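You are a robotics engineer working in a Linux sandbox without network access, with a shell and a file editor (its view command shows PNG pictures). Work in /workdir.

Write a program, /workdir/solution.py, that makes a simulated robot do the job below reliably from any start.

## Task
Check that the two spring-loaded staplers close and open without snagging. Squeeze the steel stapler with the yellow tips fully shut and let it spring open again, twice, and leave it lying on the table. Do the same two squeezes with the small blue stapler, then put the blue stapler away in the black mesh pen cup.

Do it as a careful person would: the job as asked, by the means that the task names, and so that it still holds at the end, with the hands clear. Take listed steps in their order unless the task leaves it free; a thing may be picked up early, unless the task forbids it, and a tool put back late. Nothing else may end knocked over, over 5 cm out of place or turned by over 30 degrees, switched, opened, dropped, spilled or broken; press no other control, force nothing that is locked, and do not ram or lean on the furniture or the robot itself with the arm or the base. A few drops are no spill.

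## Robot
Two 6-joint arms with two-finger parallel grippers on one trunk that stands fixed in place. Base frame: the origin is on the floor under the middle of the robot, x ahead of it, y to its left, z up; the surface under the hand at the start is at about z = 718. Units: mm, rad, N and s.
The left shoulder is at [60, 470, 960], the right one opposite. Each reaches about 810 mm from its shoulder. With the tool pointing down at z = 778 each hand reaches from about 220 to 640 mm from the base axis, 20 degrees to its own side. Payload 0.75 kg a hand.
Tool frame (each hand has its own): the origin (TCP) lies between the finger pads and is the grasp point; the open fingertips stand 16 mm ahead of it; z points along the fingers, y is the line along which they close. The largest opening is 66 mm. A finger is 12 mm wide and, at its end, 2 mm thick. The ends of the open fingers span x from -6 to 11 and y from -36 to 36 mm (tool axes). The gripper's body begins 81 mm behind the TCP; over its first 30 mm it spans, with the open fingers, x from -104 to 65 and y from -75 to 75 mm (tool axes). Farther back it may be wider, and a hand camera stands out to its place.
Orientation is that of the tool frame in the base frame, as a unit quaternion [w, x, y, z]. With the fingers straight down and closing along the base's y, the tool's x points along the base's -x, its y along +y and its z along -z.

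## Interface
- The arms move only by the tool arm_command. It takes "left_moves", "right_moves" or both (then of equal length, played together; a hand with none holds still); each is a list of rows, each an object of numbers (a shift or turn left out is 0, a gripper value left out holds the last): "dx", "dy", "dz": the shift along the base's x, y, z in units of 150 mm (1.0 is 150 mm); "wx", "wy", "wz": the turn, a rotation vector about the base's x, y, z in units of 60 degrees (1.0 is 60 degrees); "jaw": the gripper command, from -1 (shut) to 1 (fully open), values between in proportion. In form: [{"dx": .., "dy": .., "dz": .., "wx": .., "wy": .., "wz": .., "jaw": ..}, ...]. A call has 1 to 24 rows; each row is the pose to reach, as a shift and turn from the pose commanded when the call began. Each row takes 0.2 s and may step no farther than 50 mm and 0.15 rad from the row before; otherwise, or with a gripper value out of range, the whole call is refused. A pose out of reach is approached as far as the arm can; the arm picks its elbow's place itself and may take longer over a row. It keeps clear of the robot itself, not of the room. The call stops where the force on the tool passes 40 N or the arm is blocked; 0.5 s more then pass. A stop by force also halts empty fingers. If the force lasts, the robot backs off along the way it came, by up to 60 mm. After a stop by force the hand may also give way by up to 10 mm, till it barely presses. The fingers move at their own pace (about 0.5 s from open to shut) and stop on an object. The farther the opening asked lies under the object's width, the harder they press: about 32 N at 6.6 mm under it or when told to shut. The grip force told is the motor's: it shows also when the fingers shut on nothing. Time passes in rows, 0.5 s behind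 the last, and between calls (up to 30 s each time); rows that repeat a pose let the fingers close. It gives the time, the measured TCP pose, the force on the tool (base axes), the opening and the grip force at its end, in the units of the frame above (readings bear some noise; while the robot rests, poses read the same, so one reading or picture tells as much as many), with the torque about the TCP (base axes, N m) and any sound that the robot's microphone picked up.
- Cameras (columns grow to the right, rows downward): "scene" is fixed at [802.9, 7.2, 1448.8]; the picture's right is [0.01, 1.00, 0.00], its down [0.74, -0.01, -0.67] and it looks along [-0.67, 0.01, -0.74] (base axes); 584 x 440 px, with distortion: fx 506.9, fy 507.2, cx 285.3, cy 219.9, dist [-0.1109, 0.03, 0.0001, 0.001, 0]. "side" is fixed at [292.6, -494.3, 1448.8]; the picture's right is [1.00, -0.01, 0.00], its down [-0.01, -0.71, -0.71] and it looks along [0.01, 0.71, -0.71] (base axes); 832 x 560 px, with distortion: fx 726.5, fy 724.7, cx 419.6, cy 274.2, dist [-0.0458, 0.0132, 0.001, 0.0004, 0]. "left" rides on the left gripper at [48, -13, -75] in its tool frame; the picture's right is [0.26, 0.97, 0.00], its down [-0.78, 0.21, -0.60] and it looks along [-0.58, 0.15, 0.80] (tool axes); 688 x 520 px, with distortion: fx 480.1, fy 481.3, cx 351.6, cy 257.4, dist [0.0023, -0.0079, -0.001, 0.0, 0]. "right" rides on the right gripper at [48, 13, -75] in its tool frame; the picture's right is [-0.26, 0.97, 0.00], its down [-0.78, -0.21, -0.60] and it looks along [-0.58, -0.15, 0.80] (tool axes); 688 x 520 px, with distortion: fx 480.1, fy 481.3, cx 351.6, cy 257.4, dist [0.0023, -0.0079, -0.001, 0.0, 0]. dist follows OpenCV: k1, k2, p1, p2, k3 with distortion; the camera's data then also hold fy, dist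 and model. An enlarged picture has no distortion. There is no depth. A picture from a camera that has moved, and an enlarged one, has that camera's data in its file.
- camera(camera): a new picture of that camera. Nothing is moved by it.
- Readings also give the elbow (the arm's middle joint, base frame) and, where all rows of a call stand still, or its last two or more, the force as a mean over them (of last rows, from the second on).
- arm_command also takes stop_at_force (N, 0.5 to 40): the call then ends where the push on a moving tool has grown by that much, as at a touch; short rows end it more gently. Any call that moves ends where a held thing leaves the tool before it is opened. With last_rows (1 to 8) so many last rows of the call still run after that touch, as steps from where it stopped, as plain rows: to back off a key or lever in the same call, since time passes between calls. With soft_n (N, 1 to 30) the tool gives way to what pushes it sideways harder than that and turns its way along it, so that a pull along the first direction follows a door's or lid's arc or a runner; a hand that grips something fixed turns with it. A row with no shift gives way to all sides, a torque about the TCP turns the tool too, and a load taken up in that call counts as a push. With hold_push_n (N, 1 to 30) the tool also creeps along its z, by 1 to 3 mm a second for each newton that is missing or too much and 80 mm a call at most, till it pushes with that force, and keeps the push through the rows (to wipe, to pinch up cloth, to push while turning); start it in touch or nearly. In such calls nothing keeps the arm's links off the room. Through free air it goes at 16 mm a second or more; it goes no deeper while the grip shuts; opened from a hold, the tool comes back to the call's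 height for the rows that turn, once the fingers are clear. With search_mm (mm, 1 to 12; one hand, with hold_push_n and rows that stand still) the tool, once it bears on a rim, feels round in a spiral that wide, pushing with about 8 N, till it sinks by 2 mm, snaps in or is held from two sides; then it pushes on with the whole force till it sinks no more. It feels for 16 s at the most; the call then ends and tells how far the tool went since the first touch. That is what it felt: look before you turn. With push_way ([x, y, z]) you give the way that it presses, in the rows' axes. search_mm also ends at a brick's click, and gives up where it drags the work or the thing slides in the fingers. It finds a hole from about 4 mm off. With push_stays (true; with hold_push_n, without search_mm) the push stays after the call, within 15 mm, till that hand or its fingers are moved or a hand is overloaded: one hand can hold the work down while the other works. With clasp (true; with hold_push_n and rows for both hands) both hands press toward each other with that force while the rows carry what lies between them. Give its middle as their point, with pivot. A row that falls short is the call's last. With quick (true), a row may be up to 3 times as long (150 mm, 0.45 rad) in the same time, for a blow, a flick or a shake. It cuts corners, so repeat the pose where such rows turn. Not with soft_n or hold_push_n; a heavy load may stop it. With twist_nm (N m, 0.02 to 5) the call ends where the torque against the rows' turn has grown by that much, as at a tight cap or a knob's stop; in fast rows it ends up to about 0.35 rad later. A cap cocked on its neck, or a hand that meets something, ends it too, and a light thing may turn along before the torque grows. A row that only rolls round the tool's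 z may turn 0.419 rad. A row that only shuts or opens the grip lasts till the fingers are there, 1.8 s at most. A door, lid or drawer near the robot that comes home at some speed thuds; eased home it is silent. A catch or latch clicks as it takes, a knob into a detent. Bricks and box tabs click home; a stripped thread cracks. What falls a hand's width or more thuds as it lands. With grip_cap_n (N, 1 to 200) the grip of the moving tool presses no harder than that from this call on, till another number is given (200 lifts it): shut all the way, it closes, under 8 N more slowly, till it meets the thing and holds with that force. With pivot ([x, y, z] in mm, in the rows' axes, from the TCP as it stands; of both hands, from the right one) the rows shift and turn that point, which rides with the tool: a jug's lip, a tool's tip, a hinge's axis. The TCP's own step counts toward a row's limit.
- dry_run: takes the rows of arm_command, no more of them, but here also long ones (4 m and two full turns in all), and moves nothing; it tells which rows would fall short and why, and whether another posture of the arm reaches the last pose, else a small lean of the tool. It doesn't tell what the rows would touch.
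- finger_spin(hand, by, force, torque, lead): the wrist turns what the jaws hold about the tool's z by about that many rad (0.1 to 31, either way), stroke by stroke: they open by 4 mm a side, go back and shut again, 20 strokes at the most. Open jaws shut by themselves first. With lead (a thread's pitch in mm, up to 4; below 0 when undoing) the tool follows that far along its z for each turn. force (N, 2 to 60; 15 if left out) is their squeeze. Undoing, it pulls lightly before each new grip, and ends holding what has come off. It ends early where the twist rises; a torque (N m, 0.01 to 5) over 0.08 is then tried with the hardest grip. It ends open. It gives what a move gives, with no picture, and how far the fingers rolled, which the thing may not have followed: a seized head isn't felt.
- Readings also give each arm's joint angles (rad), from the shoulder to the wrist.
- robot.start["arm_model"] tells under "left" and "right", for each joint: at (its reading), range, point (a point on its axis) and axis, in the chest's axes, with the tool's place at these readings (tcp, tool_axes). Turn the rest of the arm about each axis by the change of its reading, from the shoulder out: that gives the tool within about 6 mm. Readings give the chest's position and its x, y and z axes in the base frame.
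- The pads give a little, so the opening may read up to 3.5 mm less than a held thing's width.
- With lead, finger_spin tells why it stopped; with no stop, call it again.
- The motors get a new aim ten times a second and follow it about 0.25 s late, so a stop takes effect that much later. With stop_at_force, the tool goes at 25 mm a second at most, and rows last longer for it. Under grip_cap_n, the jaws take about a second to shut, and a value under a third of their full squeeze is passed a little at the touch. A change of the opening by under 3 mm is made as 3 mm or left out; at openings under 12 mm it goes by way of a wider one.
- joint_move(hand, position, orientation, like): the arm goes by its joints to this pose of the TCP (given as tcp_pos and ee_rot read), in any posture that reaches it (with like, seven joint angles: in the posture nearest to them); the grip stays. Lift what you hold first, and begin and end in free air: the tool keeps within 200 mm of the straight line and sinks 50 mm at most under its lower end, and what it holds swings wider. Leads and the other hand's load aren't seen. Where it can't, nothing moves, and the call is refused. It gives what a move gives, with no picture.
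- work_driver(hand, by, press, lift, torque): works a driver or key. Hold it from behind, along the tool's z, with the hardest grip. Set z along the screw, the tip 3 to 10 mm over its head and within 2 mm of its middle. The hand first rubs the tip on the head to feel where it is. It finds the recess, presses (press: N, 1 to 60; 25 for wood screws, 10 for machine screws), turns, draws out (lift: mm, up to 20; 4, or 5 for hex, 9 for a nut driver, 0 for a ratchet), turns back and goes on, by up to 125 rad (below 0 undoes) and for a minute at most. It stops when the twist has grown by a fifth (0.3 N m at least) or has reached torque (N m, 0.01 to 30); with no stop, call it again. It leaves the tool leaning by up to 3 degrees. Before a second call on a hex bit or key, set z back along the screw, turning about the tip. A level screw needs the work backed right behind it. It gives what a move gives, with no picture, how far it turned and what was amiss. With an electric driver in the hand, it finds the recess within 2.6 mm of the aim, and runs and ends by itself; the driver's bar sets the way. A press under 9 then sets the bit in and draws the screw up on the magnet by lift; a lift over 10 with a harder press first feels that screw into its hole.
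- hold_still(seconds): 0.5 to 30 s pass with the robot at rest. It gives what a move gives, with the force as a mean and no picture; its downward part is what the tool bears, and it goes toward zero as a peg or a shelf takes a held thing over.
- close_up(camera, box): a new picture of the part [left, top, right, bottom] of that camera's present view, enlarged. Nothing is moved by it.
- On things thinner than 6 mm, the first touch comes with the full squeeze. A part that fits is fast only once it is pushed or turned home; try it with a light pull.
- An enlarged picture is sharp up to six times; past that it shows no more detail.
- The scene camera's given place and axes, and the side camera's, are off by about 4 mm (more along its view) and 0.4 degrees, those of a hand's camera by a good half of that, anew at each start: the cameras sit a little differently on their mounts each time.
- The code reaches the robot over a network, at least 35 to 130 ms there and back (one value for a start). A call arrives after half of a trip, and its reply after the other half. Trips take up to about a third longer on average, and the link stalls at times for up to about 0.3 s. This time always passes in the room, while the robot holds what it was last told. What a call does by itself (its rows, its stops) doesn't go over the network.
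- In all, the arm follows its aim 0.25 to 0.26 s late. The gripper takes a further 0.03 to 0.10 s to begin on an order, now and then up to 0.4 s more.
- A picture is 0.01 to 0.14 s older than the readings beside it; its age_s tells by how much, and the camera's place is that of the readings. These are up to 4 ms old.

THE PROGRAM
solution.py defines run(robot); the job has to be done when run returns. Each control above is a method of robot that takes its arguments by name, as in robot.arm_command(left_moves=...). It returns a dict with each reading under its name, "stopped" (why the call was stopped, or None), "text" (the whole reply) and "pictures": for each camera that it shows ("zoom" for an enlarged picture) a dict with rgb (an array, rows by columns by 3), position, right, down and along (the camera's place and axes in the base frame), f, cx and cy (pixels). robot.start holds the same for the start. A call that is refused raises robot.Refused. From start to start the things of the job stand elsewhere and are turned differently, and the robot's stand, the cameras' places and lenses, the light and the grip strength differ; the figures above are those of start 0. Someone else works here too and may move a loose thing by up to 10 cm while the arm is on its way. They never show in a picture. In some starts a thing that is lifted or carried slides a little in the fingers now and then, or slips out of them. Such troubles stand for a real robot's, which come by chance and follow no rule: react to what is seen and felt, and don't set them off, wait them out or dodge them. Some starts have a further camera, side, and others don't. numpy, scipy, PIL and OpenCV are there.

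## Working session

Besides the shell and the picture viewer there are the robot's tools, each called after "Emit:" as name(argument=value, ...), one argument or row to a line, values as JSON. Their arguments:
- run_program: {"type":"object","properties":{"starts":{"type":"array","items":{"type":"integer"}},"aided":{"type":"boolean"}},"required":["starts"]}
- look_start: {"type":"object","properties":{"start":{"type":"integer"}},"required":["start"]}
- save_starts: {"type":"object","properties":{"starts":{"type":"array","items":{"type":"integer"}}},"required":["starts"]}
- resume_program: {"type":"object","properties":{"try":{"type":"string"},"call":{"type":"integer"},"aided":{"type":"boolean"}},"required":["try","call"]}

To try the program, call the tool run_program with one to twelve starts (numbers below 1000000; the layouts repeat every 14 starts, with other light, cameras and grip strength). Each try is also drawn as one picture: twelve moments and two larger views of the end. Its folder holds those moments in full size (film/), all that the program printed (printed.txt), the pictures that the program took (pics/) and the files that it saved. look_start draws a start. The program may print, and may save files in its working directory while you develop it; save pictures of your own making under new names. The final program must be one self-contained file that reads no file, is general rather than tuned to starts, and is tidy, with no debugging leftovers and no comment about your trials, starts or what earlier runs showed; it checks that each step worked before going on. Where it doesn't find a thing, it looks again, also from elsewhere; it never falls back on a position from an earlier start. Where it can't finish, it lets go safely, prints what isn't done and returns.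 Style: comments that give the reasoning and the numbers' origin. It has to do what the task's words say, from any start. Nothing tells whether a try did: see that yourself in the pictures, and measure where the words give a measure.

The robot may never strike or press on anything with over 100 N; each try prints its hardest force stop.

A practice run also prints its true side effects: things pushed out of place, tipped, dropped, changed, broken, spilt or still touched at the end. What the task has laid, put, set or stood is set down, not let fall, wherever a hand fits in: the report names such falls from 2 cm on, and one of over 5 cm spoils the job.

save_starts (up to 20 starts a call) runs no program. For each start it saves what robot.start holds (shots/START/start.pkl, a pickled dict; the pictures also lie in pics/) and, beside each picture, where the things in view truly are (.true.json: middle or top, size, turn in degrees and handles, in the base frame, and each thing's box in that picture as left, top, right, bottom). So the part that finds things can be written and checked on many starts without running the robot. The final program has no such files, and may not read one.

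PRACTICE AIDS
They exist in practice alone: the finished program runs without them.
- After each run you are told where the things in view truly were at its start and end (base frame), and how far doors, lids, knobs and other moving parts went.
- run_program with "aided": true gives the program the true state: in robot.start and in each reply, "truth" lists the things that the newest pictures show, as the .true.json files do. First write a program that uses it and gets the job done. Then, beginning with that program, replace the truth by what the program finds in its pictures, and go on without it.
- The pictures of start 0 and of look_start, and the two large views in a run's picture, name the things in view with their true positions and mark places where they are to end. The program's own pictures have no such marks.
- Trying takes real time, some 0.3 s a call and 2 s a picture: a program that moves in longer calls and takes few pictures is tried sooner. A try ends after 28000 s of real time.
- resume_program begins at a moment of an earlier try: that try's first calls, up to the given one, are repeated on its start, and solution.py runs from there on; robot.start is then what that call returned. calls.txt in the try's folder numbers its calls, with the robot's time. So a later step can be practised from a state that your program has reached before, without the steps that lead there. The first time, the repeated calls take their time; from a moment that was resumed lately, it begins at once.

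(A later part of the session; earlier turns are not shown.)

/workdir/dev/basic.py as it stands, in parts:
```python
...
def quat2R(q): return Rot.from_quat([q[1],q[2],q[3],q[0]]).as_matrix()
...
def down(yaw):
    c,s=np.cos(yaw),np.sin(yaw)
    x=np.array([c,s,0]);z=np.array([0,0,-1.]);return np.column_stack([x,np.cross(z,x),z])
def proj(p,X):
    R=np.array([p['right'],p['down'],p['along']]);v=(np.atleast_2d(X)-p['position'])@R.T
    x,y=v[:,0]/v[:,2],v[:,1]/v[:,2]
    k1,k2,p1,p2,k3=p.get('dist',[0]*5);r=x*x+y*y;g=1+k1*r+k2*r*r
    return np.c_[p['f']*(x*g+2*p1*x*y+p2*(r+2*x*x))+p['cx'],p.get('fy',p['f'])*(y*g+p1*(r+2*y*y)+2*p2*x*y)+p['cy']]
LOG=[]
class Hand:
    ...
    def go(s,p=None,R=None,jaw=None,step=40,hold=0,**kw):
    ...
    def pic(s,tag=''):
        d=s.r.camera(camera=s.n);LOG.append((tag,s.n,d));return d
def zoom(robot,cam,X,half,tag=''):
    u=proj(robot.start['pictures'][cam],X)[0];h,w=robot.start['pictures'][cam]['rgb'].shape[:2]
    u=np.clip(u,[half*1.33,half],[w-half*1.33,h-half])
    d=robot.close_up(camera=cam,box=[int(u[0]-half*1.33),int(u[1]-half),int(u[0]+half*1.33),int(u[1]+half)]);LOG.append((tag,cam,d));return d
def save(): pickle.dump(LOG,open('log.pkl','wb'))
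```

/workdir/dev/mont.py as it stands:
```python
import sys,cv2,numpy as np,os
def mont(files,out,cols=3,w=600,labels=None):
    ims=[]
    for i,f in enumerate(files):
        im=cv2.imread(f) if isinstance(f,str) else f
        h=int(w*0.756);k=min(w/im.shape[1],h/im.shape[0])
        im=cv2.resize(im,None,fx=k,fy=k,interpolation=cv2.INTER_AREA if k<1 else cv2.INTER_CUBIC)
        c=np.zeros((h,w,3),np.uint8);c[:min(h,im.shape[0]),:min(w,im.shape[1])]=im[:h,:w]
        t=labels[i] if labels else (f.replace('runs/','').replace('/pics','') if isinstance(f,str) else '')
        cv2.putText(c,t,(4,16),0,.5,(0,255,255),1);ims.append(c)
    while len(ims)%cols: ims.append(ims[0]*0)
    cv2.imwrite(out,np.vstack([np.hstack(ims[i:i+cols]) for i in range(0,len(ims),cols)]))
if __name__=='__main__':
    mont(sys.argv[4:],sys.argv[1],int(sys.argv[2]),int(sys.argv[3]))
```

View /workdir/dev/m1.png

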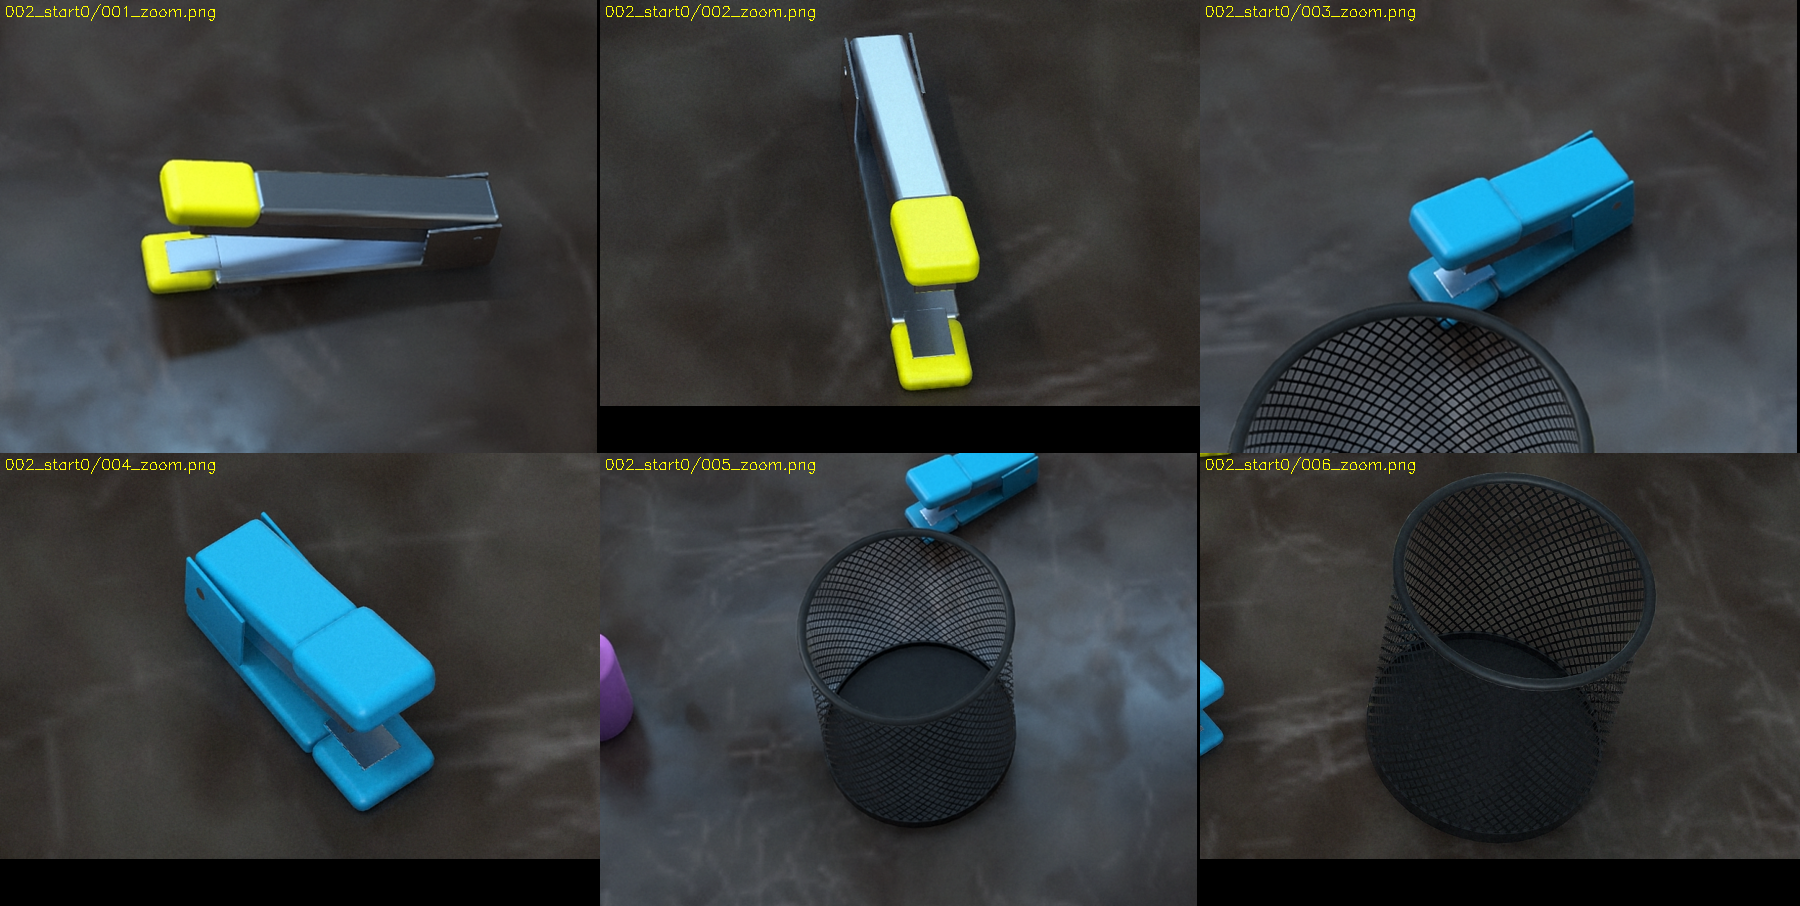

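View /workdir/dev/m2.png

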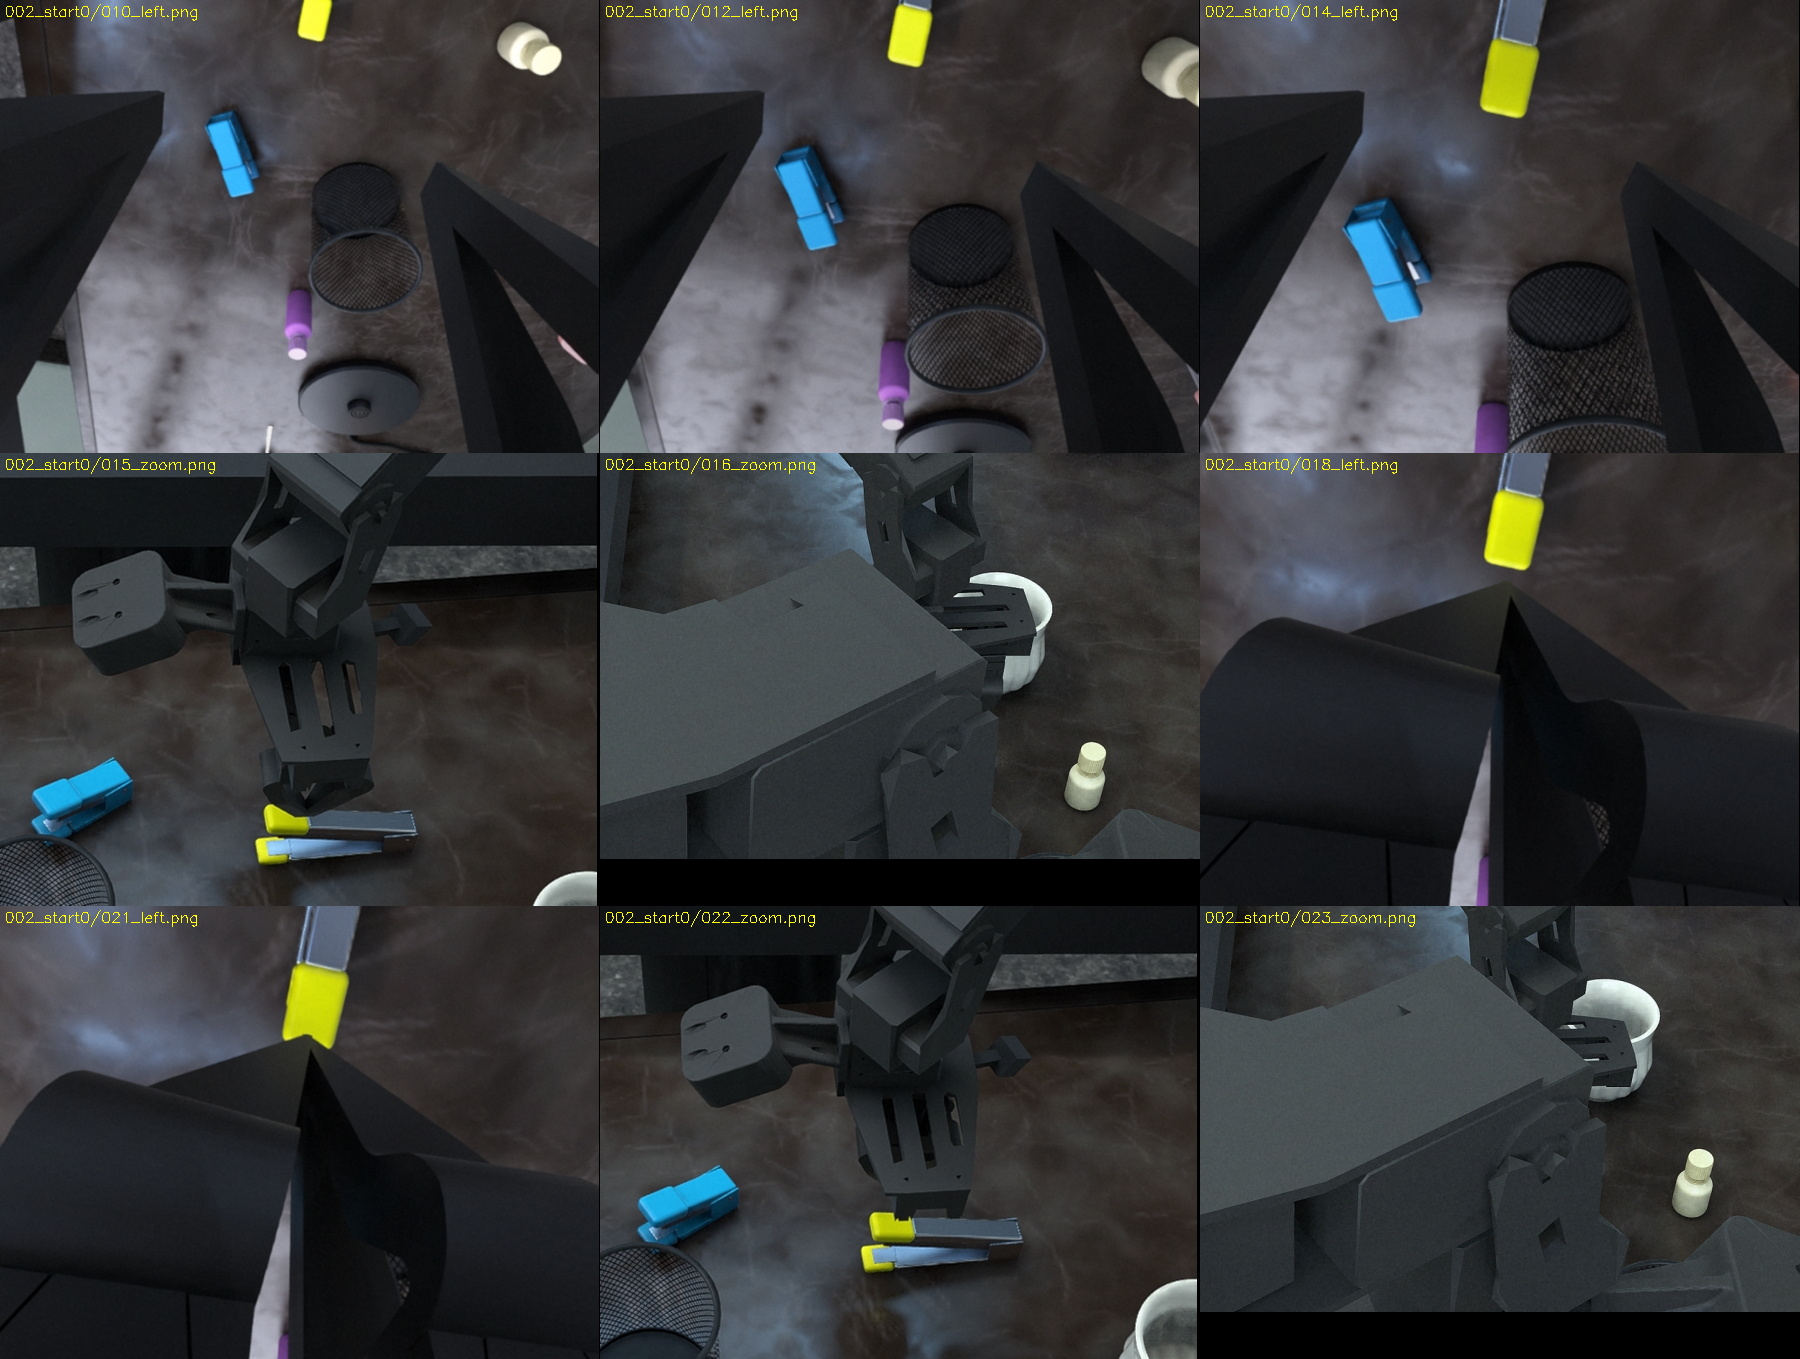

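```bash
cd /workdir && cat dev/basic.py > solution.py; cat >> solution.py <<'E'
def run(robot):
    T={t['name']:t for t in robot.start['truth']}
    L=Hand(robot,'left');R=Hand(robot,'right')
    L.go([330,330,1030])
    C=robot.start['pictures']['scene']['position']
    P=np.array([430,-60,1110.])
    v=P+[0,0,60]-C;v/=np.linalg.norm(v)
    z=np.array([0,0,-1.]);z-=v*(v@z);z/=np.linalg.norm(z)
    R0=np.column_stack([v,np.cross(z,v),z])
    for Rr,j in [(R0,1),(R0,-0.4),(R0,-1),(R0@Rot.from_rotvec([0,0,-np.pi/2]).as_matrix(),-1)]:
        d=R.go(P,Rr,jaw=j,hold=3);LOG.append(('pose','right',d))
        zoom(robot,'scene',R.p-80*z,85)
        zoom(robot,'scene',R.p-20*z,40)
    R.go([300,-300,1050],down(np.pi))
    save()
E
```

```text
(no output)
```

Emit:
run_program(
  starts=[3],
  aided=true,
)

```text
start 3: the program ran to its end; ended at 12 s after 14 calls; force stops 0; side effects: none; picture: runs/003_start3/film.png
truly, at the start (base frame, mm): steel stapler arm middle [371.0, 118.0, 749.0], turned to -0.0 degrees (shut 0.0, open 13.0); small blue stapler arm middle [330.0, -47.0, 745.0], turned to -0.0 degrees (shut 0.0, open 13.0); small blue stapler middle [330.0, -47.0, 734.0], turned 61.0 degrees; black mesh pen cup middle [546.0, -45.0, 772.0], turned -64.0 degrees; steel stapler middle [372.0, 118.0, 734.0], turned -96.0 degrees; small purple bottle cap middle [536.0, -207.0, 791.0], turned -96.0 degrees; white fluted cup middle [488.0, 221.0, 761.0], turned -96.0 degrees; small purple bottle middle [536.0, -207.0, 759.0], turned -96.0 degrees; kettle base middle [491.0, -363.0, 737.0], turned -96.0 degrees; tiny off-white bottle cap middle [656.0, 72.0, 769.0], turned -96.0 degrees; tiny off-white bottle middle [656.0, 72.0,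 748.0], turned -96.0 degrees
truly, at the end (base frame, mm): steel stapler arm middle [371.0, 118.0, 749.0], turned to -0.0 degrees (shut 0.0, open 13.0); small blue stapler arm middle [330.0, -47.0, 745.0], turned to -0.0 degrees (shut 0.0, open 13.0); small blue stapler middle [330.0, -47.0, 734.0], turned 61.0 degrees; black mesh pen cup middle [546.0, -45.0, 772.0], turned -64.0 degrees; white fluted cup middle [488.0, 221.0, 761.0], turned -96.0 degrees; small purple bottle cap middle [536.0, -207.0, 791.0], turned -96.0 degrees; steel stapler middle [372.0, 118.0, 734.0], turned -96.0 degrees; kettle base middle [491.0, -363.0, 737.0], turned -96.0 degrees; small purple bottle middle [536.0, -207.0, 759.0], turned -96.0 degrees; teaspoon middle [381.0, -522.0, 730.0], turned -90.0 degrees
truly, parts that move: steel stapler arm turns from 0 (shut) to 13 (open) degrees: -0 at the start, -0 to -0 on the way, -0 at the end; small blue stapler arm turns from 0 (shut) to 13 (open) degrees: -0 at the start, -0 to -0 on the way, -0 at the end
left t 1.6 cmd [ 330.  330. 1030.] err [ 2.2 -2.8 -1.7] rot [ 0.1  1.  -0.1] F [12.5 -6.6  5.2] w 66.1 0.1 None []
right t 3.1 cmd [ 430.  -60. 1110.] err [-14.8  -9.9 -10.9] rot [ 0.1  2.  -0.9] F [-5.  -5.8 -1.8] w 66.1 0.1 None []
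right t 4.9 cmd [ 430.  -60. 1110.] err [-14.7  -9.7 -10.5] rot [ 0.2  2.1 -0.8] F [-3.  -3.   0.6] w 20.2 0.0 None []
right t 6.7 cmd [ 430.  -60. 1110.] err [-14.6  -9.6 -10.7] rot [ 0.2  2.1 -0.8] F [-3.5 -3.   0.3] w 0.0 24.2 None []
right t 8.4 cmd [ 430.  -60. 1110.] err [-14.5 -11.9 -11.5] rot [ 12.8   3.4 -59.9] F [-2.4 -3.2 -0.1] w 0.0 23.7 None []
right t 11.9 cmd [ 300. -300. 1050.] err [-14.4  -9.8 -12.2] rot [ -0.2   1.3 -60.7] F [9.6 7.2 5.5] w 0.0 25.0 None []
```

```bash
cd /workdir && ls runs; cat > /tmp/g.py <<'E'
import sys;sys.path.insert(0,'dev')
from basic import *
from mont import mont
import glob
Lg=pickle.load(open(glob.glob('runs/*_start3/log.pkl')[0],'rb'))
ims=[];k=0
for tag,c,d in Lg:
    if tag=='pose':
        p=np.array(d['right_tcp_pos']);R=quat2R(d['right_ee_rot']);k+=1;continue
    z=d['pictures']['zoom']
    ax=1 if k<4 else 0
    big=z['f']<2000
    s=2.4 if big else 6
    u,v=np.meshgrid((np.arange(640)-320)/s,(np.arange(484)-(400 if big else 330))/s)
    X=p+u.reshape(-1,1)*R[:,ax]+v.reshape(-1,1)*R[:,2]
    m=proj(z,X).reshape(484,640,2).astype(np.float32)
    im=cv2.remap(np.array(z['rgb'])[:,:,::-1].copy(),m,None,cv2.INTER_LINEAR)
    im=(255*(im/255.)**.55).astype(np.uint8)
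    st=20 if big else 10
    for a in range(-200,200,st):
        x=int(320+a*s);y=int((400 if big else 330)+a*s)
        ov=im.copy();cv2.line(ov,(x,0),(x,484),(0,0,255),1);cv2.line(ov,(0,y),(640,y),(0,0,255),1);im=cv2.addWeighted(ov,.25,im,.75,0)
        cv2.putText(im,str(a),(x,480),0,.35,(255,0,0));cv2.putText(im,str(a),(0,y),0,.35,(255,0,0))
    ims.append(im)
mont([ims[i] for i in (0,2,6,1,3,7)],'dev/m1.png',3,640)
E
python3 /tmp/g.py
```

```text
002_start0
003_start3
```

View /workdir/dev/m1.png

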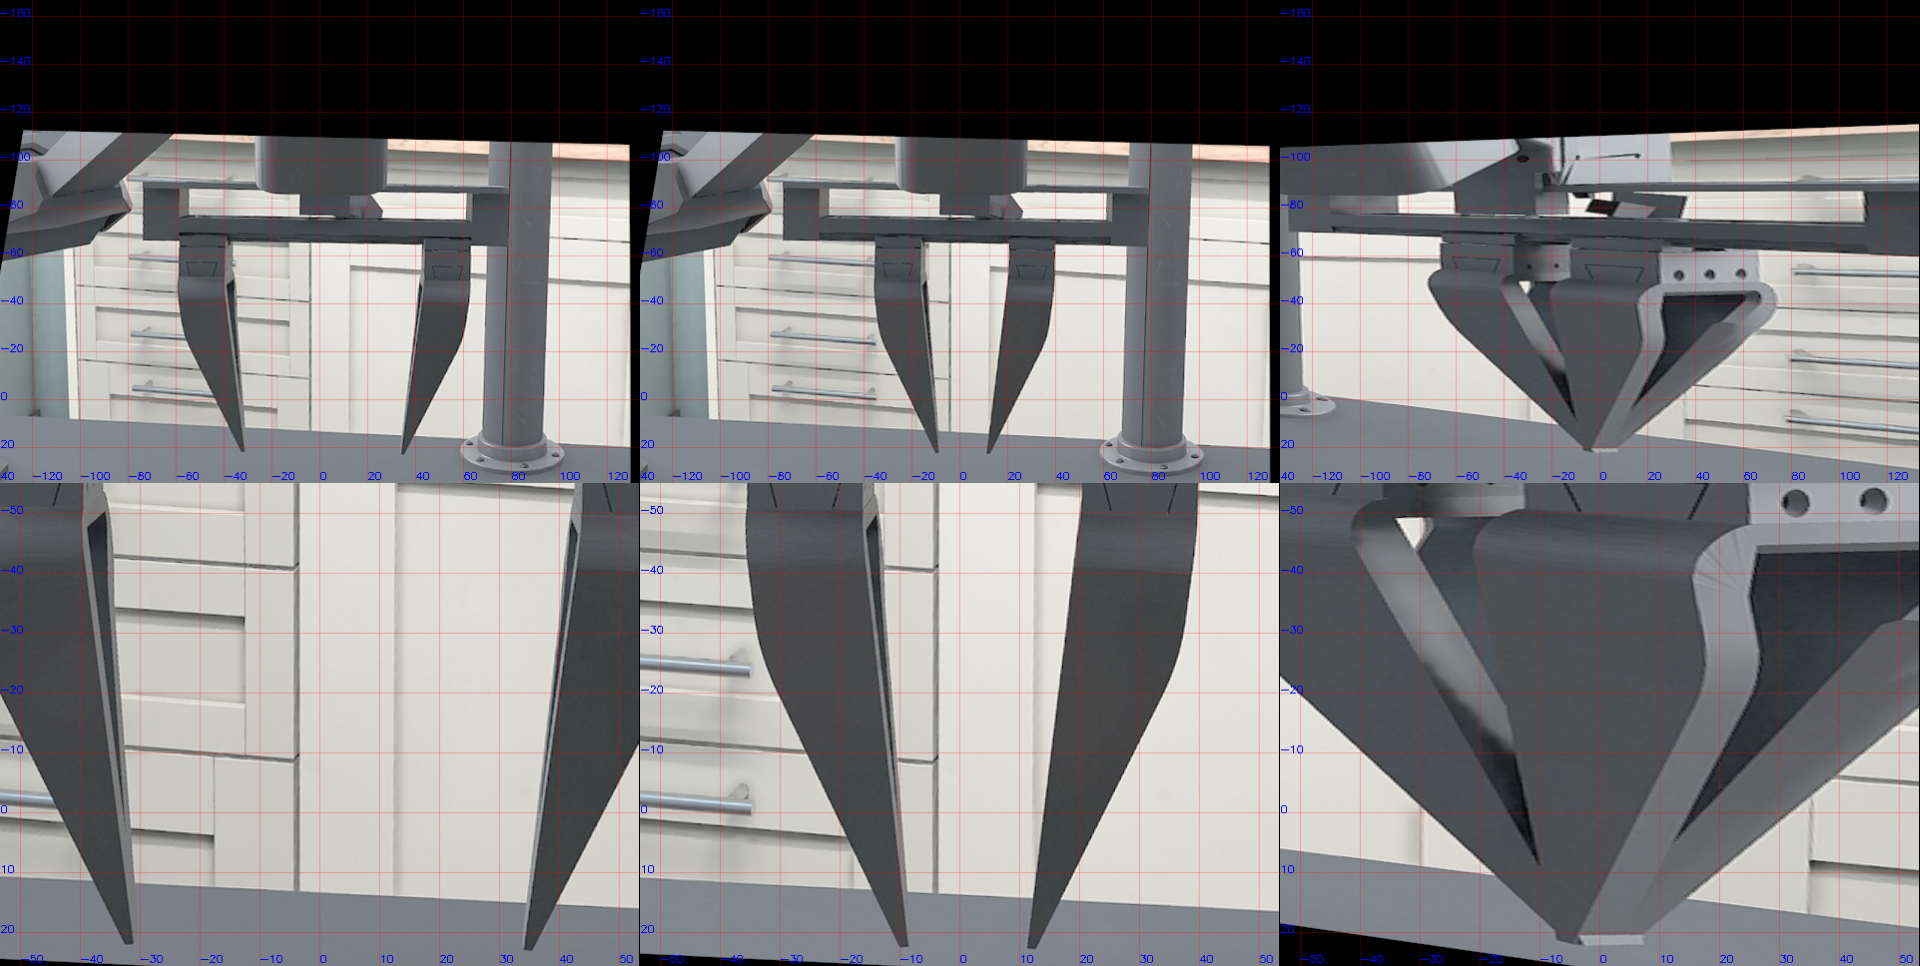

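```bash
cd /workdir && cat > /tmp/g2.py <<'E'
import sys;sys.path.insert(0,'dev')
from basic import *
np.set_printoptions(precision=3,suppress=True,linewidth=150)
Lg=pickle.load(open('runs/003_start3/log.pkl','rb'))
for tag,c,d in Lg:
    if tag=='pose': print([l for l in d['text'].split('\n') if not l.startswith(('left','chest'))])
S=pickle.load(open('shots/3/start.pkl','rb'))
for h in ['left','right']:
    m=S['arm_model'][h]
    # zero pose
    R=np.eye(3);t=np.zeros(3)
    for j in range(7):
        a=np.array(m['axis'][j]);p=np.array(m['point'][j])
        print(j,R@a,R@p+t)
        Rj=Rot.from_rotvec(a*(0-m['at'][j])).as_matrix()
        t=t+R@(p-Rj@p);R=R@Rj
    print(R@m['tcp']+t,(R@np.array(m['tool_axes']).T).T, quat2R(S[h+'_ee_rot']).T,m['tool_axes'])
E
python3 /tmp/g2.py
```

```text
['clock: 3.1', 'right_tcp_pos: [415.2, -69.9, 1099.1]', 'right_ee_rot: [0.102, -0.057, 0.993, 0.009]', 'right_ft_force: [-5.0, -5.8, -1.8]', 'right_torque: [0.31, -0.21, 0.03]', 'right_gripper_width: 66.1', 'right_grasp_force: 0.1', 'right_joint angles: [0.897, 0.768, 0.0, 0.239, -0.15, 1.981, 0.71]', 'right_elbow: [216.9, -273.9, 1135.0]', 'right hand out of reach, approached as far as the arm can: row 4 (row 4: the arm is stretched; short by 22.0 mm and 0.035 rad)', "right joints allow a turn about the tool's z of: [2.269, -3.665]"]
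['clock: 4.9', 'right_tcp_pos: [415.3, -69.7, 1099.5]', 'right_ee_rot: [0.102, -0.057, 0.993, 0.01]', 'right_ft_force: [-3.0, -3.0, 0.6]', 'right_mean force: [-3.21, -3.98, -0.15]', 'right_torque: [0.34, -0.26, 0.04]', 'right_gripper_width: 20.2', 'right_grasp_force: 0.0', 'right_joint angles: [0.897, 0.775, 0.0, 0.222, -0.15, 1.988, 0.71]', 'right_elbow: [218.1, -272.9, 1133.0]', "right joints allow a turn about the tool's z of: [2.269, -3.665]"]
['clock: 6.7', 'right_tcp_pos: [415.4, -69.6, 1099.3]', 'right_ee_rot: [0.102, -0.057, 0.993, 0.01]', 'right_ft_force: [-3.5, -3.0, 0.3]', 'right_mean force: [-3.07, -3.62, 0.36]', 'right_torque: [0.32, -0.22, 0.04]', 'right_gripper_width: 0.0', 'right_grasp_force: 24.2', 'right_joint angles: [0.897, 0.777, 0.0, 0.22, -0.15, 1.99, 0.71]', 'right_elbow: [218.0, -272.9, 1132.0]', "right joints allow a turn about the tool's z of: [2.269, -3.665]"]
['clock: 8.4', 'right_tcp_pos: [415.5, -71.9, 1098.5]', 'right_ee_rot: [0.099, -0.308, 0.946, -0.022]', 'right_ft_force: [-2.4, -3.2, -0.1]', 'right_torque: [0.23, -0.22, -0.02]', 'right_gripper_width: 0.0', 'right_grasp_force: 23.7', 'right_joint angles: [0.897, 0.768, 0.0, 0.243, -0.159, 1.986, 0.19]', 'right_elbow: [217.0, -273.9, 1135.1]', 'right hand out of reach, approached as far as the arm can: row 5 (row 5: the arm is stretched; short by 2.0 mm and 0.14 rad)', "right joints allow a turn about the tool's z of: [2.793, -3.142]"]
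0 [ 0.  0. -1.] [ 60.  470.  -48.1]
1 [0. 1. 0.] [ 60. 470.   0.]
2 [0. 0. 0.] [ 60. 470.   0.]
3 [0. 1. 0.] [119.502 470.005 300.025]
4 [ 0. -0. -1.] [119.486 469.974 500.038]
5 [-0.  1. -0.] [119.528 469.958 600.045]
6 [ 0. -0. -1.] [119.468 470.    704.751]
[119.372 470.069 799.757] [[ 1.    -0.001  0.001]
 [ 0.001  1.    -0.   ]
 [-0.001  0.     1.   ]] [[-1.    -0.     0.008]
 [ 0.     1.     0.006]
 [-0.008  0.006 -1.   ]] [[-1.0, 0.0008, 0.0075], [0.0009, 1.0, 0.0077], [-0.0074, 0.0077, -0.9999]]
0 [0. 0. 1.] [  60. -470.  -48.]
1 [0. 1. 0.] [  60. -470.    0.]
2 [0. 0. 0.] [  60. -470.    0.]
3 [0. 1. 0.] [ 119.529 -470.05   300.027]
4 [-0.  0.  1.] [ 119.578 -470.019  500.081]
5 [ 0.  1. -0.] [ 119.504 -469.995  600.035]
6 [-0.  0.  1.] [ 119.483 -469.934  704.844]
[ 119.393 -469.977  799.852] [[ 1.     0.001  0.001]
 [-0.001  1.    -0.   ]
 [-0.001  0.     1.   ]] [[-1.     0.     0.006]
 [-0.     1.    -0.01 ]
 [-0.006 -0.01  -1.   ]] [[-1.0, 0.0006, 0.0075], [0.0005, 1.0, -0.01], [-0.0075, -0.01, -0.9999]]
```

```bash
cd /workdir && cat dev/basic.py > solution.py; cat >> solution.py <<'E'
def ang(d,n):
    return [(t['now'],t['centre']) for t in d['truth'] if t['name']==n+' arm']
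def run(robot):
    T={t['name']:t for t in robot.start['truth']}
    L=Hand(robot,'left');R=Hand(robot,'right')
    L.go([330,330,1030])
    C=robot.start['pictures']['scene']['position']
    P=np.array([380,-130,1000.])
    v=P+[0,0,60]-C;v/=np.linalg.norm(v)
    z=np.array([0,0,-1.]);z-=v*(v@z);z/=np.linalg.norm(z)
    R0=np.column_stack([v,np.cross(z,v),z])
    for Rr,j in [(R0,-0.4),(R0@Rot.from_rotvec([0,0,-np.pi/2]).as_matrix(),-1)]:
        d=R.go(P,Rr,jaw=j,hold=3);LOG.append(('pose','right',d))
        zoom(robot,'scene',R.p-100*z,100)
        zoom(robot,'scene',R.p-20*z,40)
    R.go([300,-300,1050],down(np.pi))
    h=np.array(T['steel stapler arm']['handles'][0]);yaw=np.radians(T['steel stapler']['yaw'])
    L.go(h+[0,0,120],down(yaw+np.pi),jaw=-.75);L.pic()
    L.go(h+[0,0,30]);L.pic()
    for z in list(range(22,-40,-4))+list(range(-34,40,6)):
        d=L.go(h+[0,0,z],hold=2);print('   z',L.p[2]-h[2],d.get('left_mean force'),ang(d,'steel stapler'))
        if z in(14,-6,-30): L.pic();zoom(robot,'scene',h,36)
        if d['stopped']: print(d['text']);break
    save()
E
```

```text
(no output)
```

Emit:
run_program(
  starts=[3],
  aided=true,
)

```text
start 3: the program ran to its end; ended at 35 s after 34 calls; force stops 1, the hardest at 40 N; side effects: steel stapler arm is still touched; picture: runs/004_start3/film.png
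truly, at the start (base frame, mm): steel stapler arm middle [371.0, 118.0, 749.0], turned to -0.0 degrees (shut 0.0, open 13.0); small blue stapler arm middle [330.0, -47.0, 745.0], turned to -0.0 degrees (shut 0.0, open 13.0); small blue stapler middle [330.0, -47.0, 734.0], turned 61.0 degrees; black mesh pen cup middle [546.0, -45.0, 772.0], turned -64.0 degrees; steel stapler middle [372.0, 118.0, 734.0], turned -96.0 degrees; small purple bottle cap middle [536.0, -207.0, 791.0], turned -96.0 degrees; white fluted cup middle [488.0, 221.0, 761.0], turned -96.0 degrees; small purple bottle middle [536.0, -207.0, 759.0], turned -96.0 degrees; kettle base middle [491.0, -363.0, 737.0], turned -96.0 degrees; tiny off-white bottle cap middle [656.0, 72.0, 769.0], turned -96.0 degrees; tiny off-white bottle middle [656.0, 72.0, 748.0], turned -96.0 degrees
truly, at the end (base frame, mm): steel stapler arm middle [378.0, 109.0, 744.0], turned to 6.7 degrees (shut 0.0, open 13.0); small blue stapler arm middle [330.0, -47.0, 745.0], turned to -0.0 degrees (shut 0.0, open 13.0); small blue stapler middle [330.0, -47.0, 734.0], turned 61.0 degrees; black mesh pen cup middle [546.0, -45.0, 772.0], turned -64.0 degrees; steel stapler middle [378.0, 110.0, 734.0], turned -96.0 degrees; white fluted cup middle [488.0, 221.0, 761.0], turned -96.0 degrees; tiny off-white bottle cap middle [656.0, 72.0, 769.0], turned -96.0 degrees; tiny off-white bottle middle [656.0, 72.0, 748.0], turned -96.0 degrees; small purple bottle middle [536.0, -207.0, 759.0], turned -96.0 degrees; small purple bottle cap middle [536.0, -207.0, 791.0], turned -96.0 degrees; kettle base middle [491.0, -363.0, 737.0], turned -96.0 degrees; small pink-lidded box lid middle [704.0, -154.0, 764.0], turned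 -124.0 degrees; small pink-lidded box middle [704.0, -154.0, 744.0], turned -124.0 degrees; teaspoon middle [381.0, -522.0, 730.0], turned -90.0 degrees; patterned mug middle [796.0, 141.0, 767.0], turned -96.0 degrees
truly, parts that move: steel stapler arm turns from 0 (shut) to 13 (open) degrees: -0 at the start, -0 to 13 on the way, 6.7 at the end; small blue stapler arm turns from 0 (shut) to 13 (open) degrees: -0 at the start, -0 to -0 on the way, -0 at the end
eft t 27.6 cmd [368.  87. 750.] err [ 1.4 -2.6 18.4] rot [-1.3  0.4 -0. ] F [ 0.6 -0.1 19. ] w 7.4 0.1 None []
   z 4.399999999999977 [0.39, -0.68, 19.12] [(7.8, [373.0, 115.0, 744.0])]
left t 28.8 cmd [368.  87. 746.] err [ 0.9 -3.  20.3] rot [-1.4  0.5 -0. ] F [-7.   6.9 21.7] w 7.4 0.0 None []
   z 2.2999999999999545 [-3.48, 4.09, 20.78] [(9.4, [373.0, 115.0, 742.0])]
left t 29.9 cmd [368.  87. 742.] err [ 1.1 -3.8 23. ] rot [-1.6  0.2 -0. ] F [-5.5  4.  24. ] w 7.4 0.0 None []
   z 1.0 [-4.4, 3.95, 23.53] [(10.6, [374.0, 115.0, 741.0])]
left t 31.1 cmd [368.  87. 738.] err [ 1.7 -4.5 25.6] rot [-1.7  0.2 -0. ] F [-6.3  6.2 26.3] w 7.4 0.1 None []
   z -0.39999999999997726 [-7.09, 6.47, 26.3] [(11.8, [374.0, 114.0, 740.0])]
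left t 32.3 cmd [368.  87. 734.] err [ 1.9 -4.9 28.2] rot [-1.8  0.1 -0.2] F [-9.1  9.6 28.3] w 7.4 0.0 None []
   z -1.7999999999999545 [-8.18, 9.0, 28.78] [(13.0, [374.0, 114.0, 739.0])]
left t 33.7 cmd [368.  87. 730.] err [ 2.6 -5.9 32. ] rot [-2.1 -0.2 -0.2] F [-13.7  14.6  32.1] w 7.4 0.1 None []
   z -2.0 [-12.35, 13.5, 33.12] [(13.0, [375.0, 113.0, 739.0])]
left t 34.7 cmd [368.  87. 726.] err [ 5.4 -8.2 43.6] rot [-2.8 -0.8 -0.1] F [-4.6  6.8  9.1] w 7.4 0.0 stopped in row 3 (left hand): the force on the tool passed its limit at 40 N (the readings are from after the stop); the commanded pose is now the measured one []
   z 5.600000000000023 [-12.61, 15.55, 35.15] [(6.7, [378.0, 109.0, 744.0])]
clock: 34.7
left_tcp_pos: [373.4, 78.8, 769.6]
left_ee_rot: [0.023, 0.743, 0.668, -0.011]
left_ft_force: [-4.6, 6.8, 9.1]
left_mean force: [-12.61, 15.55, 35.15]
left_torque: [-0.23, -0.14, -0.01]
left_gripper_width: 7.4
left_grasp_force: 0.0
left_joint angles: [0.888, 0.74, 0.0, 1.442, 0.024, 0.915, -0.805]
left_elbow: [214.7, 278.9, 1141.0]
right_tcp_pos: [302.8, -297.9, 1050.4]
right_ee_rot: [-0.004, -0.003, 1.0, 0.002]
right_ft_force: [0.0, 1.7, 0.9]
right_mean force: [10.65, 6.86, 3.41]
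right_torque: [0.01, -0.21, 0.02]
right_gripper_width: 0.0
right_grasp_force: 23.8
right_joint angles: [0.611, -0.199, 0.0, 1.822, 0.009, 1.524, 0.606]
right_elbow: [59.0, -470.1, 1266.1]
left joints allow a turn about the tool's z of: [2.269, -3.84]
chest position: [-0.0, 0.1, 960.0]
chest axes: [[1.0, 0.0, 0.0002], [0.0, 1.0, 0.0], [-0.0002, 0.0, 1.0]]
stops so far: 1, the hardest at 40 N
stopped in row 3 (left hand): the force on the tool passed its limit at 40 N (the readings are from after the stop); the commanded pose is now the measured one
```

```bash
cd /workdir && sed -i "s#runs/\*_start3#runs/004_start3#; s/k<4/k<2/; s/for tag,c,d in Lg:/for tag,c,d in Lg[:6]:/; s/s=2.4 if/s=1.9 if/; s/400 if big/440 if big/g; s/330))/380))/; s/330)+/380)+/; s/(0,2,6,1,3,7)/(0,2,3)/; s/range(-200,200/range(-240,200/" /tmp/g.py && python3 /tmp/g.py; python3 dev/mont.py dev/m2.png 4 480 $(ls runs/004_start3/pics/*.png | tail -8)
```

```text
(no output)
```

View /workdir/dev/m1.png

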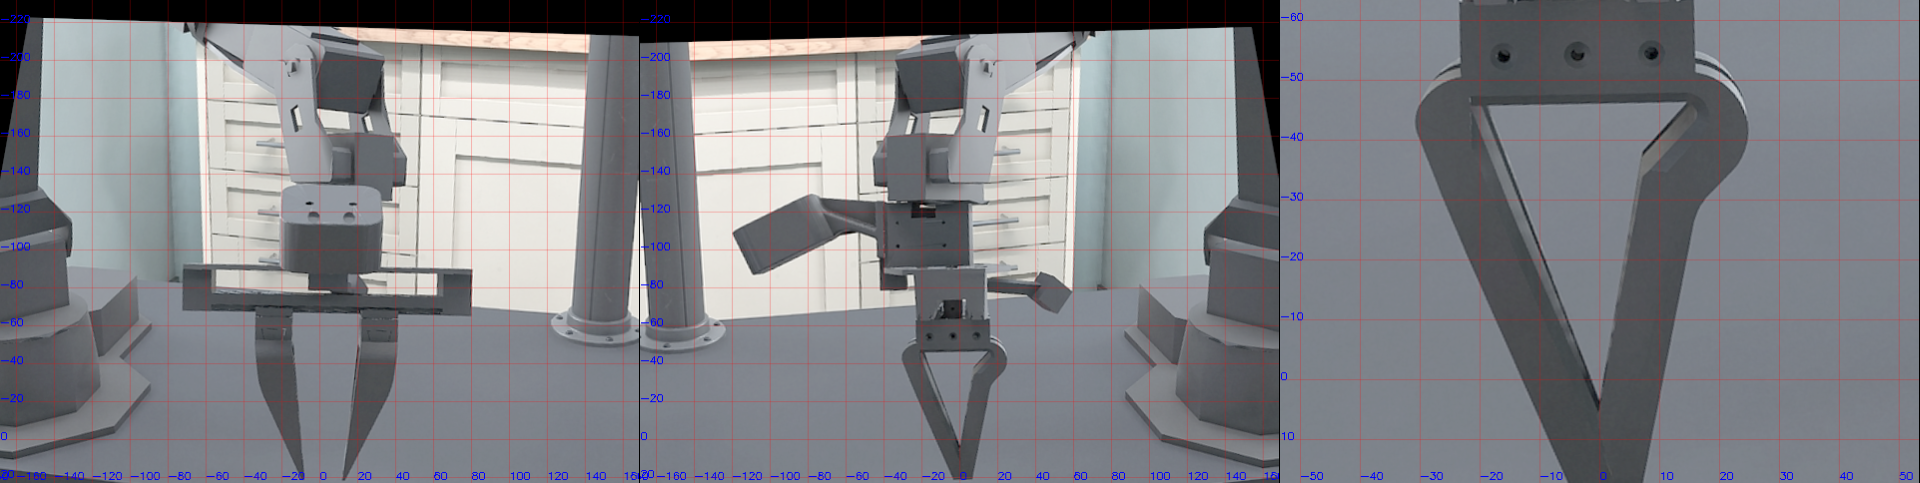

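View /workdir/dev/m2.png

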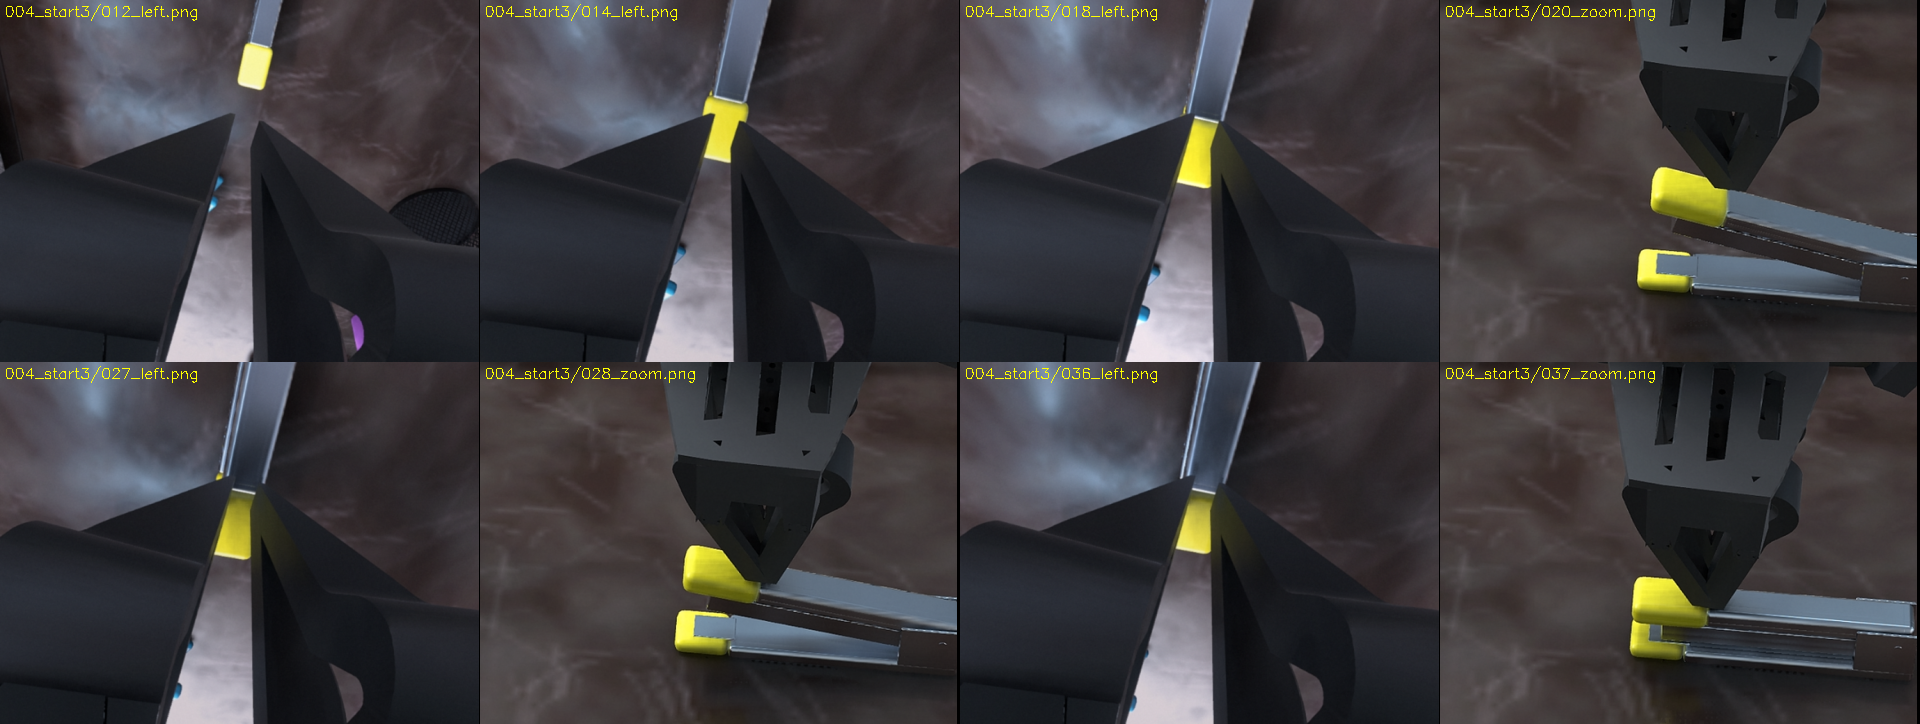

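```bash
cd /workdir && head -34 runs/004_start3/printed.txt | cut -c1-130
```

```text
left t 1.6 cmd [ 330.  330. 1030.] err [ 2.2 -2.8 -1.7] rot [ 0.1  1.  -0.1] F [12.5 -6.6  5.2] w 66.1 0.1 None []
right t 3.6 cmd [ 380. -130. 1000.] err [ -0.5   1.2 -10.3] rot [-0.7  1.5  0.2] F [10.6 14.9  1.8] w 20.2 0.0 None []
right t 7.3 cmd [ 380. -130. 1000.] err [-1.6 -1.1 -6.7] rot [-1.2  2.4  0.2] F [-0.2  0.9 -1.1] w 0.0 24.1 None []
right t 10.9 cmd [ 300. -300. 1050.] err [3.2 2.6 0.5] rot [0.1 0.3 0.5] F [9.9 8.2 3.8] w 0.0 23.7 None []
left t 13.9 cmd [368.  87. 884.] err [-1.3  4.   2.4] rot [-0.3  1.3  0.5] F [-11.6  13.3  -1.3] w 7.6 0.1 None []
left t 15.2 cmd [368.  87. 794.] err [-1.   1.8  7.4] rot [-0.3  1.1 -0. ] F [ 1.2 -1.   5.4] w 7.6 0.0 None []
left t 16.5 cmd [368.  87. 786.] err [-0.7  1.8  6. ] rot [-0.3  1.1 -0. ] F [ 2.2 -2.1  5.1] w 7.6 0.1 None []
   z 28.0 [1.42, -1.7, 5.35] [(-0.0, [371.0, 118.0, 749.0])]
left t 17.7 cmd [368.  87. 782.] err [-0.9  1.8  5.3] rot [-0.2  1.2 -0. ] F [ 1.  -1.1  5.4] w 7.6 0.0 None []
   z 23.299999999999955 [-0.66, 0.81, 4.99] [(-0.0, [371.0, 118.0, 749.0])]
left t 18.9 cmd [368.  87. 778.] err [-0.4  1.2  6. ] rot [-0.3  1.1 -0. ] F [ 0.5 -0.9  5.9] w 7.6 0.0 None []
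   z 20.0 [0.98, -0.61, 5.33] [(-0.0, [371.0, 118.0, 749.0])]
left t 20.2 cmd [368.  87. 774.] err [-0.6  1.6  5.4] rot [-0.3  1.1 -0. ] F [-1.6  1.9  5.5] w 7.6 0.2 None []
   z 15.399999999999977 [-0.46, 0.48, 5.41] [(-0.0, [371.0, 118.0, 749.0])]
left t 21.4 cmd [368.  87. 770.] err [-0.2  0.9  7.7] rot [-0.3  1.1 -0. ] F [-1.1  2.2  7.1] w 7.4 0.1 None []
   z 13.700000000000045 [-1.09, 1.49, 7.59] [(-0.0, [372.0, 117.0, 749.0])]
left t 22.6 cmd [368.  87. 766.] err [ 0.9  0.2 10.8] rot [-0.7  0.8  0.1] F [-0.1  1.2 12. ] w 7.4 0.0 None []
   z 12.799999999999955 [-0.19, 1.18, 11.42] [(0.6, [373.0, 117.0, 749.0])]
left t 23.8 cmd [368.  87. 762.] err [ 1.1 -0.6 12.9] rot [-0.8  0.7 -0. ] F [-1.1  1.2 13.3] w 7.4 0.1 None []
   z 10.899999999999977 [-1.04, 2.25, 13.37] [(2.4, [373.0, 116.0, 747.0])]
left t 25.0 cmd [368.  87. 758.] err [ 1.6 -1.3 14.8] rot [-0.9  0.5  0.2] F [-2.9  4.1 15.4] w 7.4 0.0 None []
   z 8.799999999999955 [-3.47, 4.39, 15.46] [(4.3, [373.0, 116.0, 746.0])]
left t 26.4 cmd [368.  87. 754.] err [ 1.6 -2.  16.6] rot [-1.1  0.5 -0. ] F [ 1.4 -2.6 16.3] w 7.4 0.1 None []
   z 6.600000000000023 [0.82, -1.01, 16.87] [(6.0, [373.0, 116.0, 745.0])]
left t 27.6 cmd [368.  87. 750.] err [ 1.4 -2.6 18.4] rot [-1.3  0.4 -0. ] F [ 0.6 -0.1 19. ] w 7.4 0.1 None []
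   z 4.399999999999977 [0.39, -0.68, 19.12] [(7.8, [373.0, 115.0, 744.0])]
left t 28.8 cmd [368.  87. 746.] err [ 0.9 -3.  20.3] rot [-1.4  0.5 -0. ] F [-7.   6.9 21.7] w 7.4 0.0 None []
   z 2.2999999999999545 [-3.48, 4.09, 20.78] [(9.4, [373.0, 115.0, 742.0])]
left t 29.9 cmd [368.  87. 742.] err [ 1.1 -3.8 23. ] rot [-1.6  0.2 -0. ] F [-5.5  4.  24. ] w 7.4 0.0 None []
   z 1.0 [-4.4, 3.95, 23.53] [(10.6, [374.0, 115.0, 741.0])]
left t 31.1 cmd [368.  87. 738.] err [ 1.7 -4.5 25.6] rot [-1.7  0.2 -0. ] F [-6.3  6.2 26.3] w 7.4 0.1 None []
   z -0.39999999999997726 [-7.09, 6.47, 26.3] [(11.8, [374.0, 114.0, 740.0])]
left t 32.3 cmd [368.  87. 734.] err [ 1.9 -4.9 28.2] rot [-1.8  0.1 -0.2] F [-9.1  9.6 28.3] w 7.4 0.0 None []
   z -1.7999999999999545 [-8.18, 9.0, 28.78] [(13.0, [374.0, 114.0, 739.0])]
```

```bash
cd /workdir && cat dev/basic.py > solution.py; cat >> solution.py <<'E'
def th(d,n):
    return [{k:t[k] for k in('centre','yaw','tilt','foot_top_z')} for t in d['truth'] if t['name']==n]
def run(robot):
    T={t['name']:t for t in robot.start['truth']}
    L=Hand(robot,'left');R=Hand(robot,'right')
    L.go([330,330,1030])
    B='small blue stapler'
    c=np.array(T[B]['centre']);yaw=np.radians(T[B]['yaw'])
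    R.go(c+[0,0,150],down(yaw+np.pi),jaw=.3);R.pic()
    R.go(c+[0,0,50]);R.pic()
    R.go(c+[0,0,14]);R.pic();zoom(robot,'scene',c,50)
    d=R.go(jaw=-1,hold=3);R.pic();print(th(d,B))
    d=R.go(c+[0,0,150]);R.pic();print(th(d,B))
    k=np.array(T['black mesh pen cup']['centre'])
    d=R.go(k+[0,0,110]);R.pic();print(th(d,B));zoom(robot,'scene',k+[0,0,50],70)
    e=k-th(d,B)[0]['centre'];e[2]=0
    d=R.go(k+e+[0,0,55],step=15);R.pic();print(th(d,B));zoom(robot,'scene',k+[0,0,50],70)
    d=R.go(jaw=-.1,hold=3);print(th(d,B));print(d['text'][-300:])
    d=R.go(k+[0,0,200]);R.pic();print(th(d,B));zoom(robot,'scene',k+[0,0,0],70)
    save()
E
```

```text
(no output)
```

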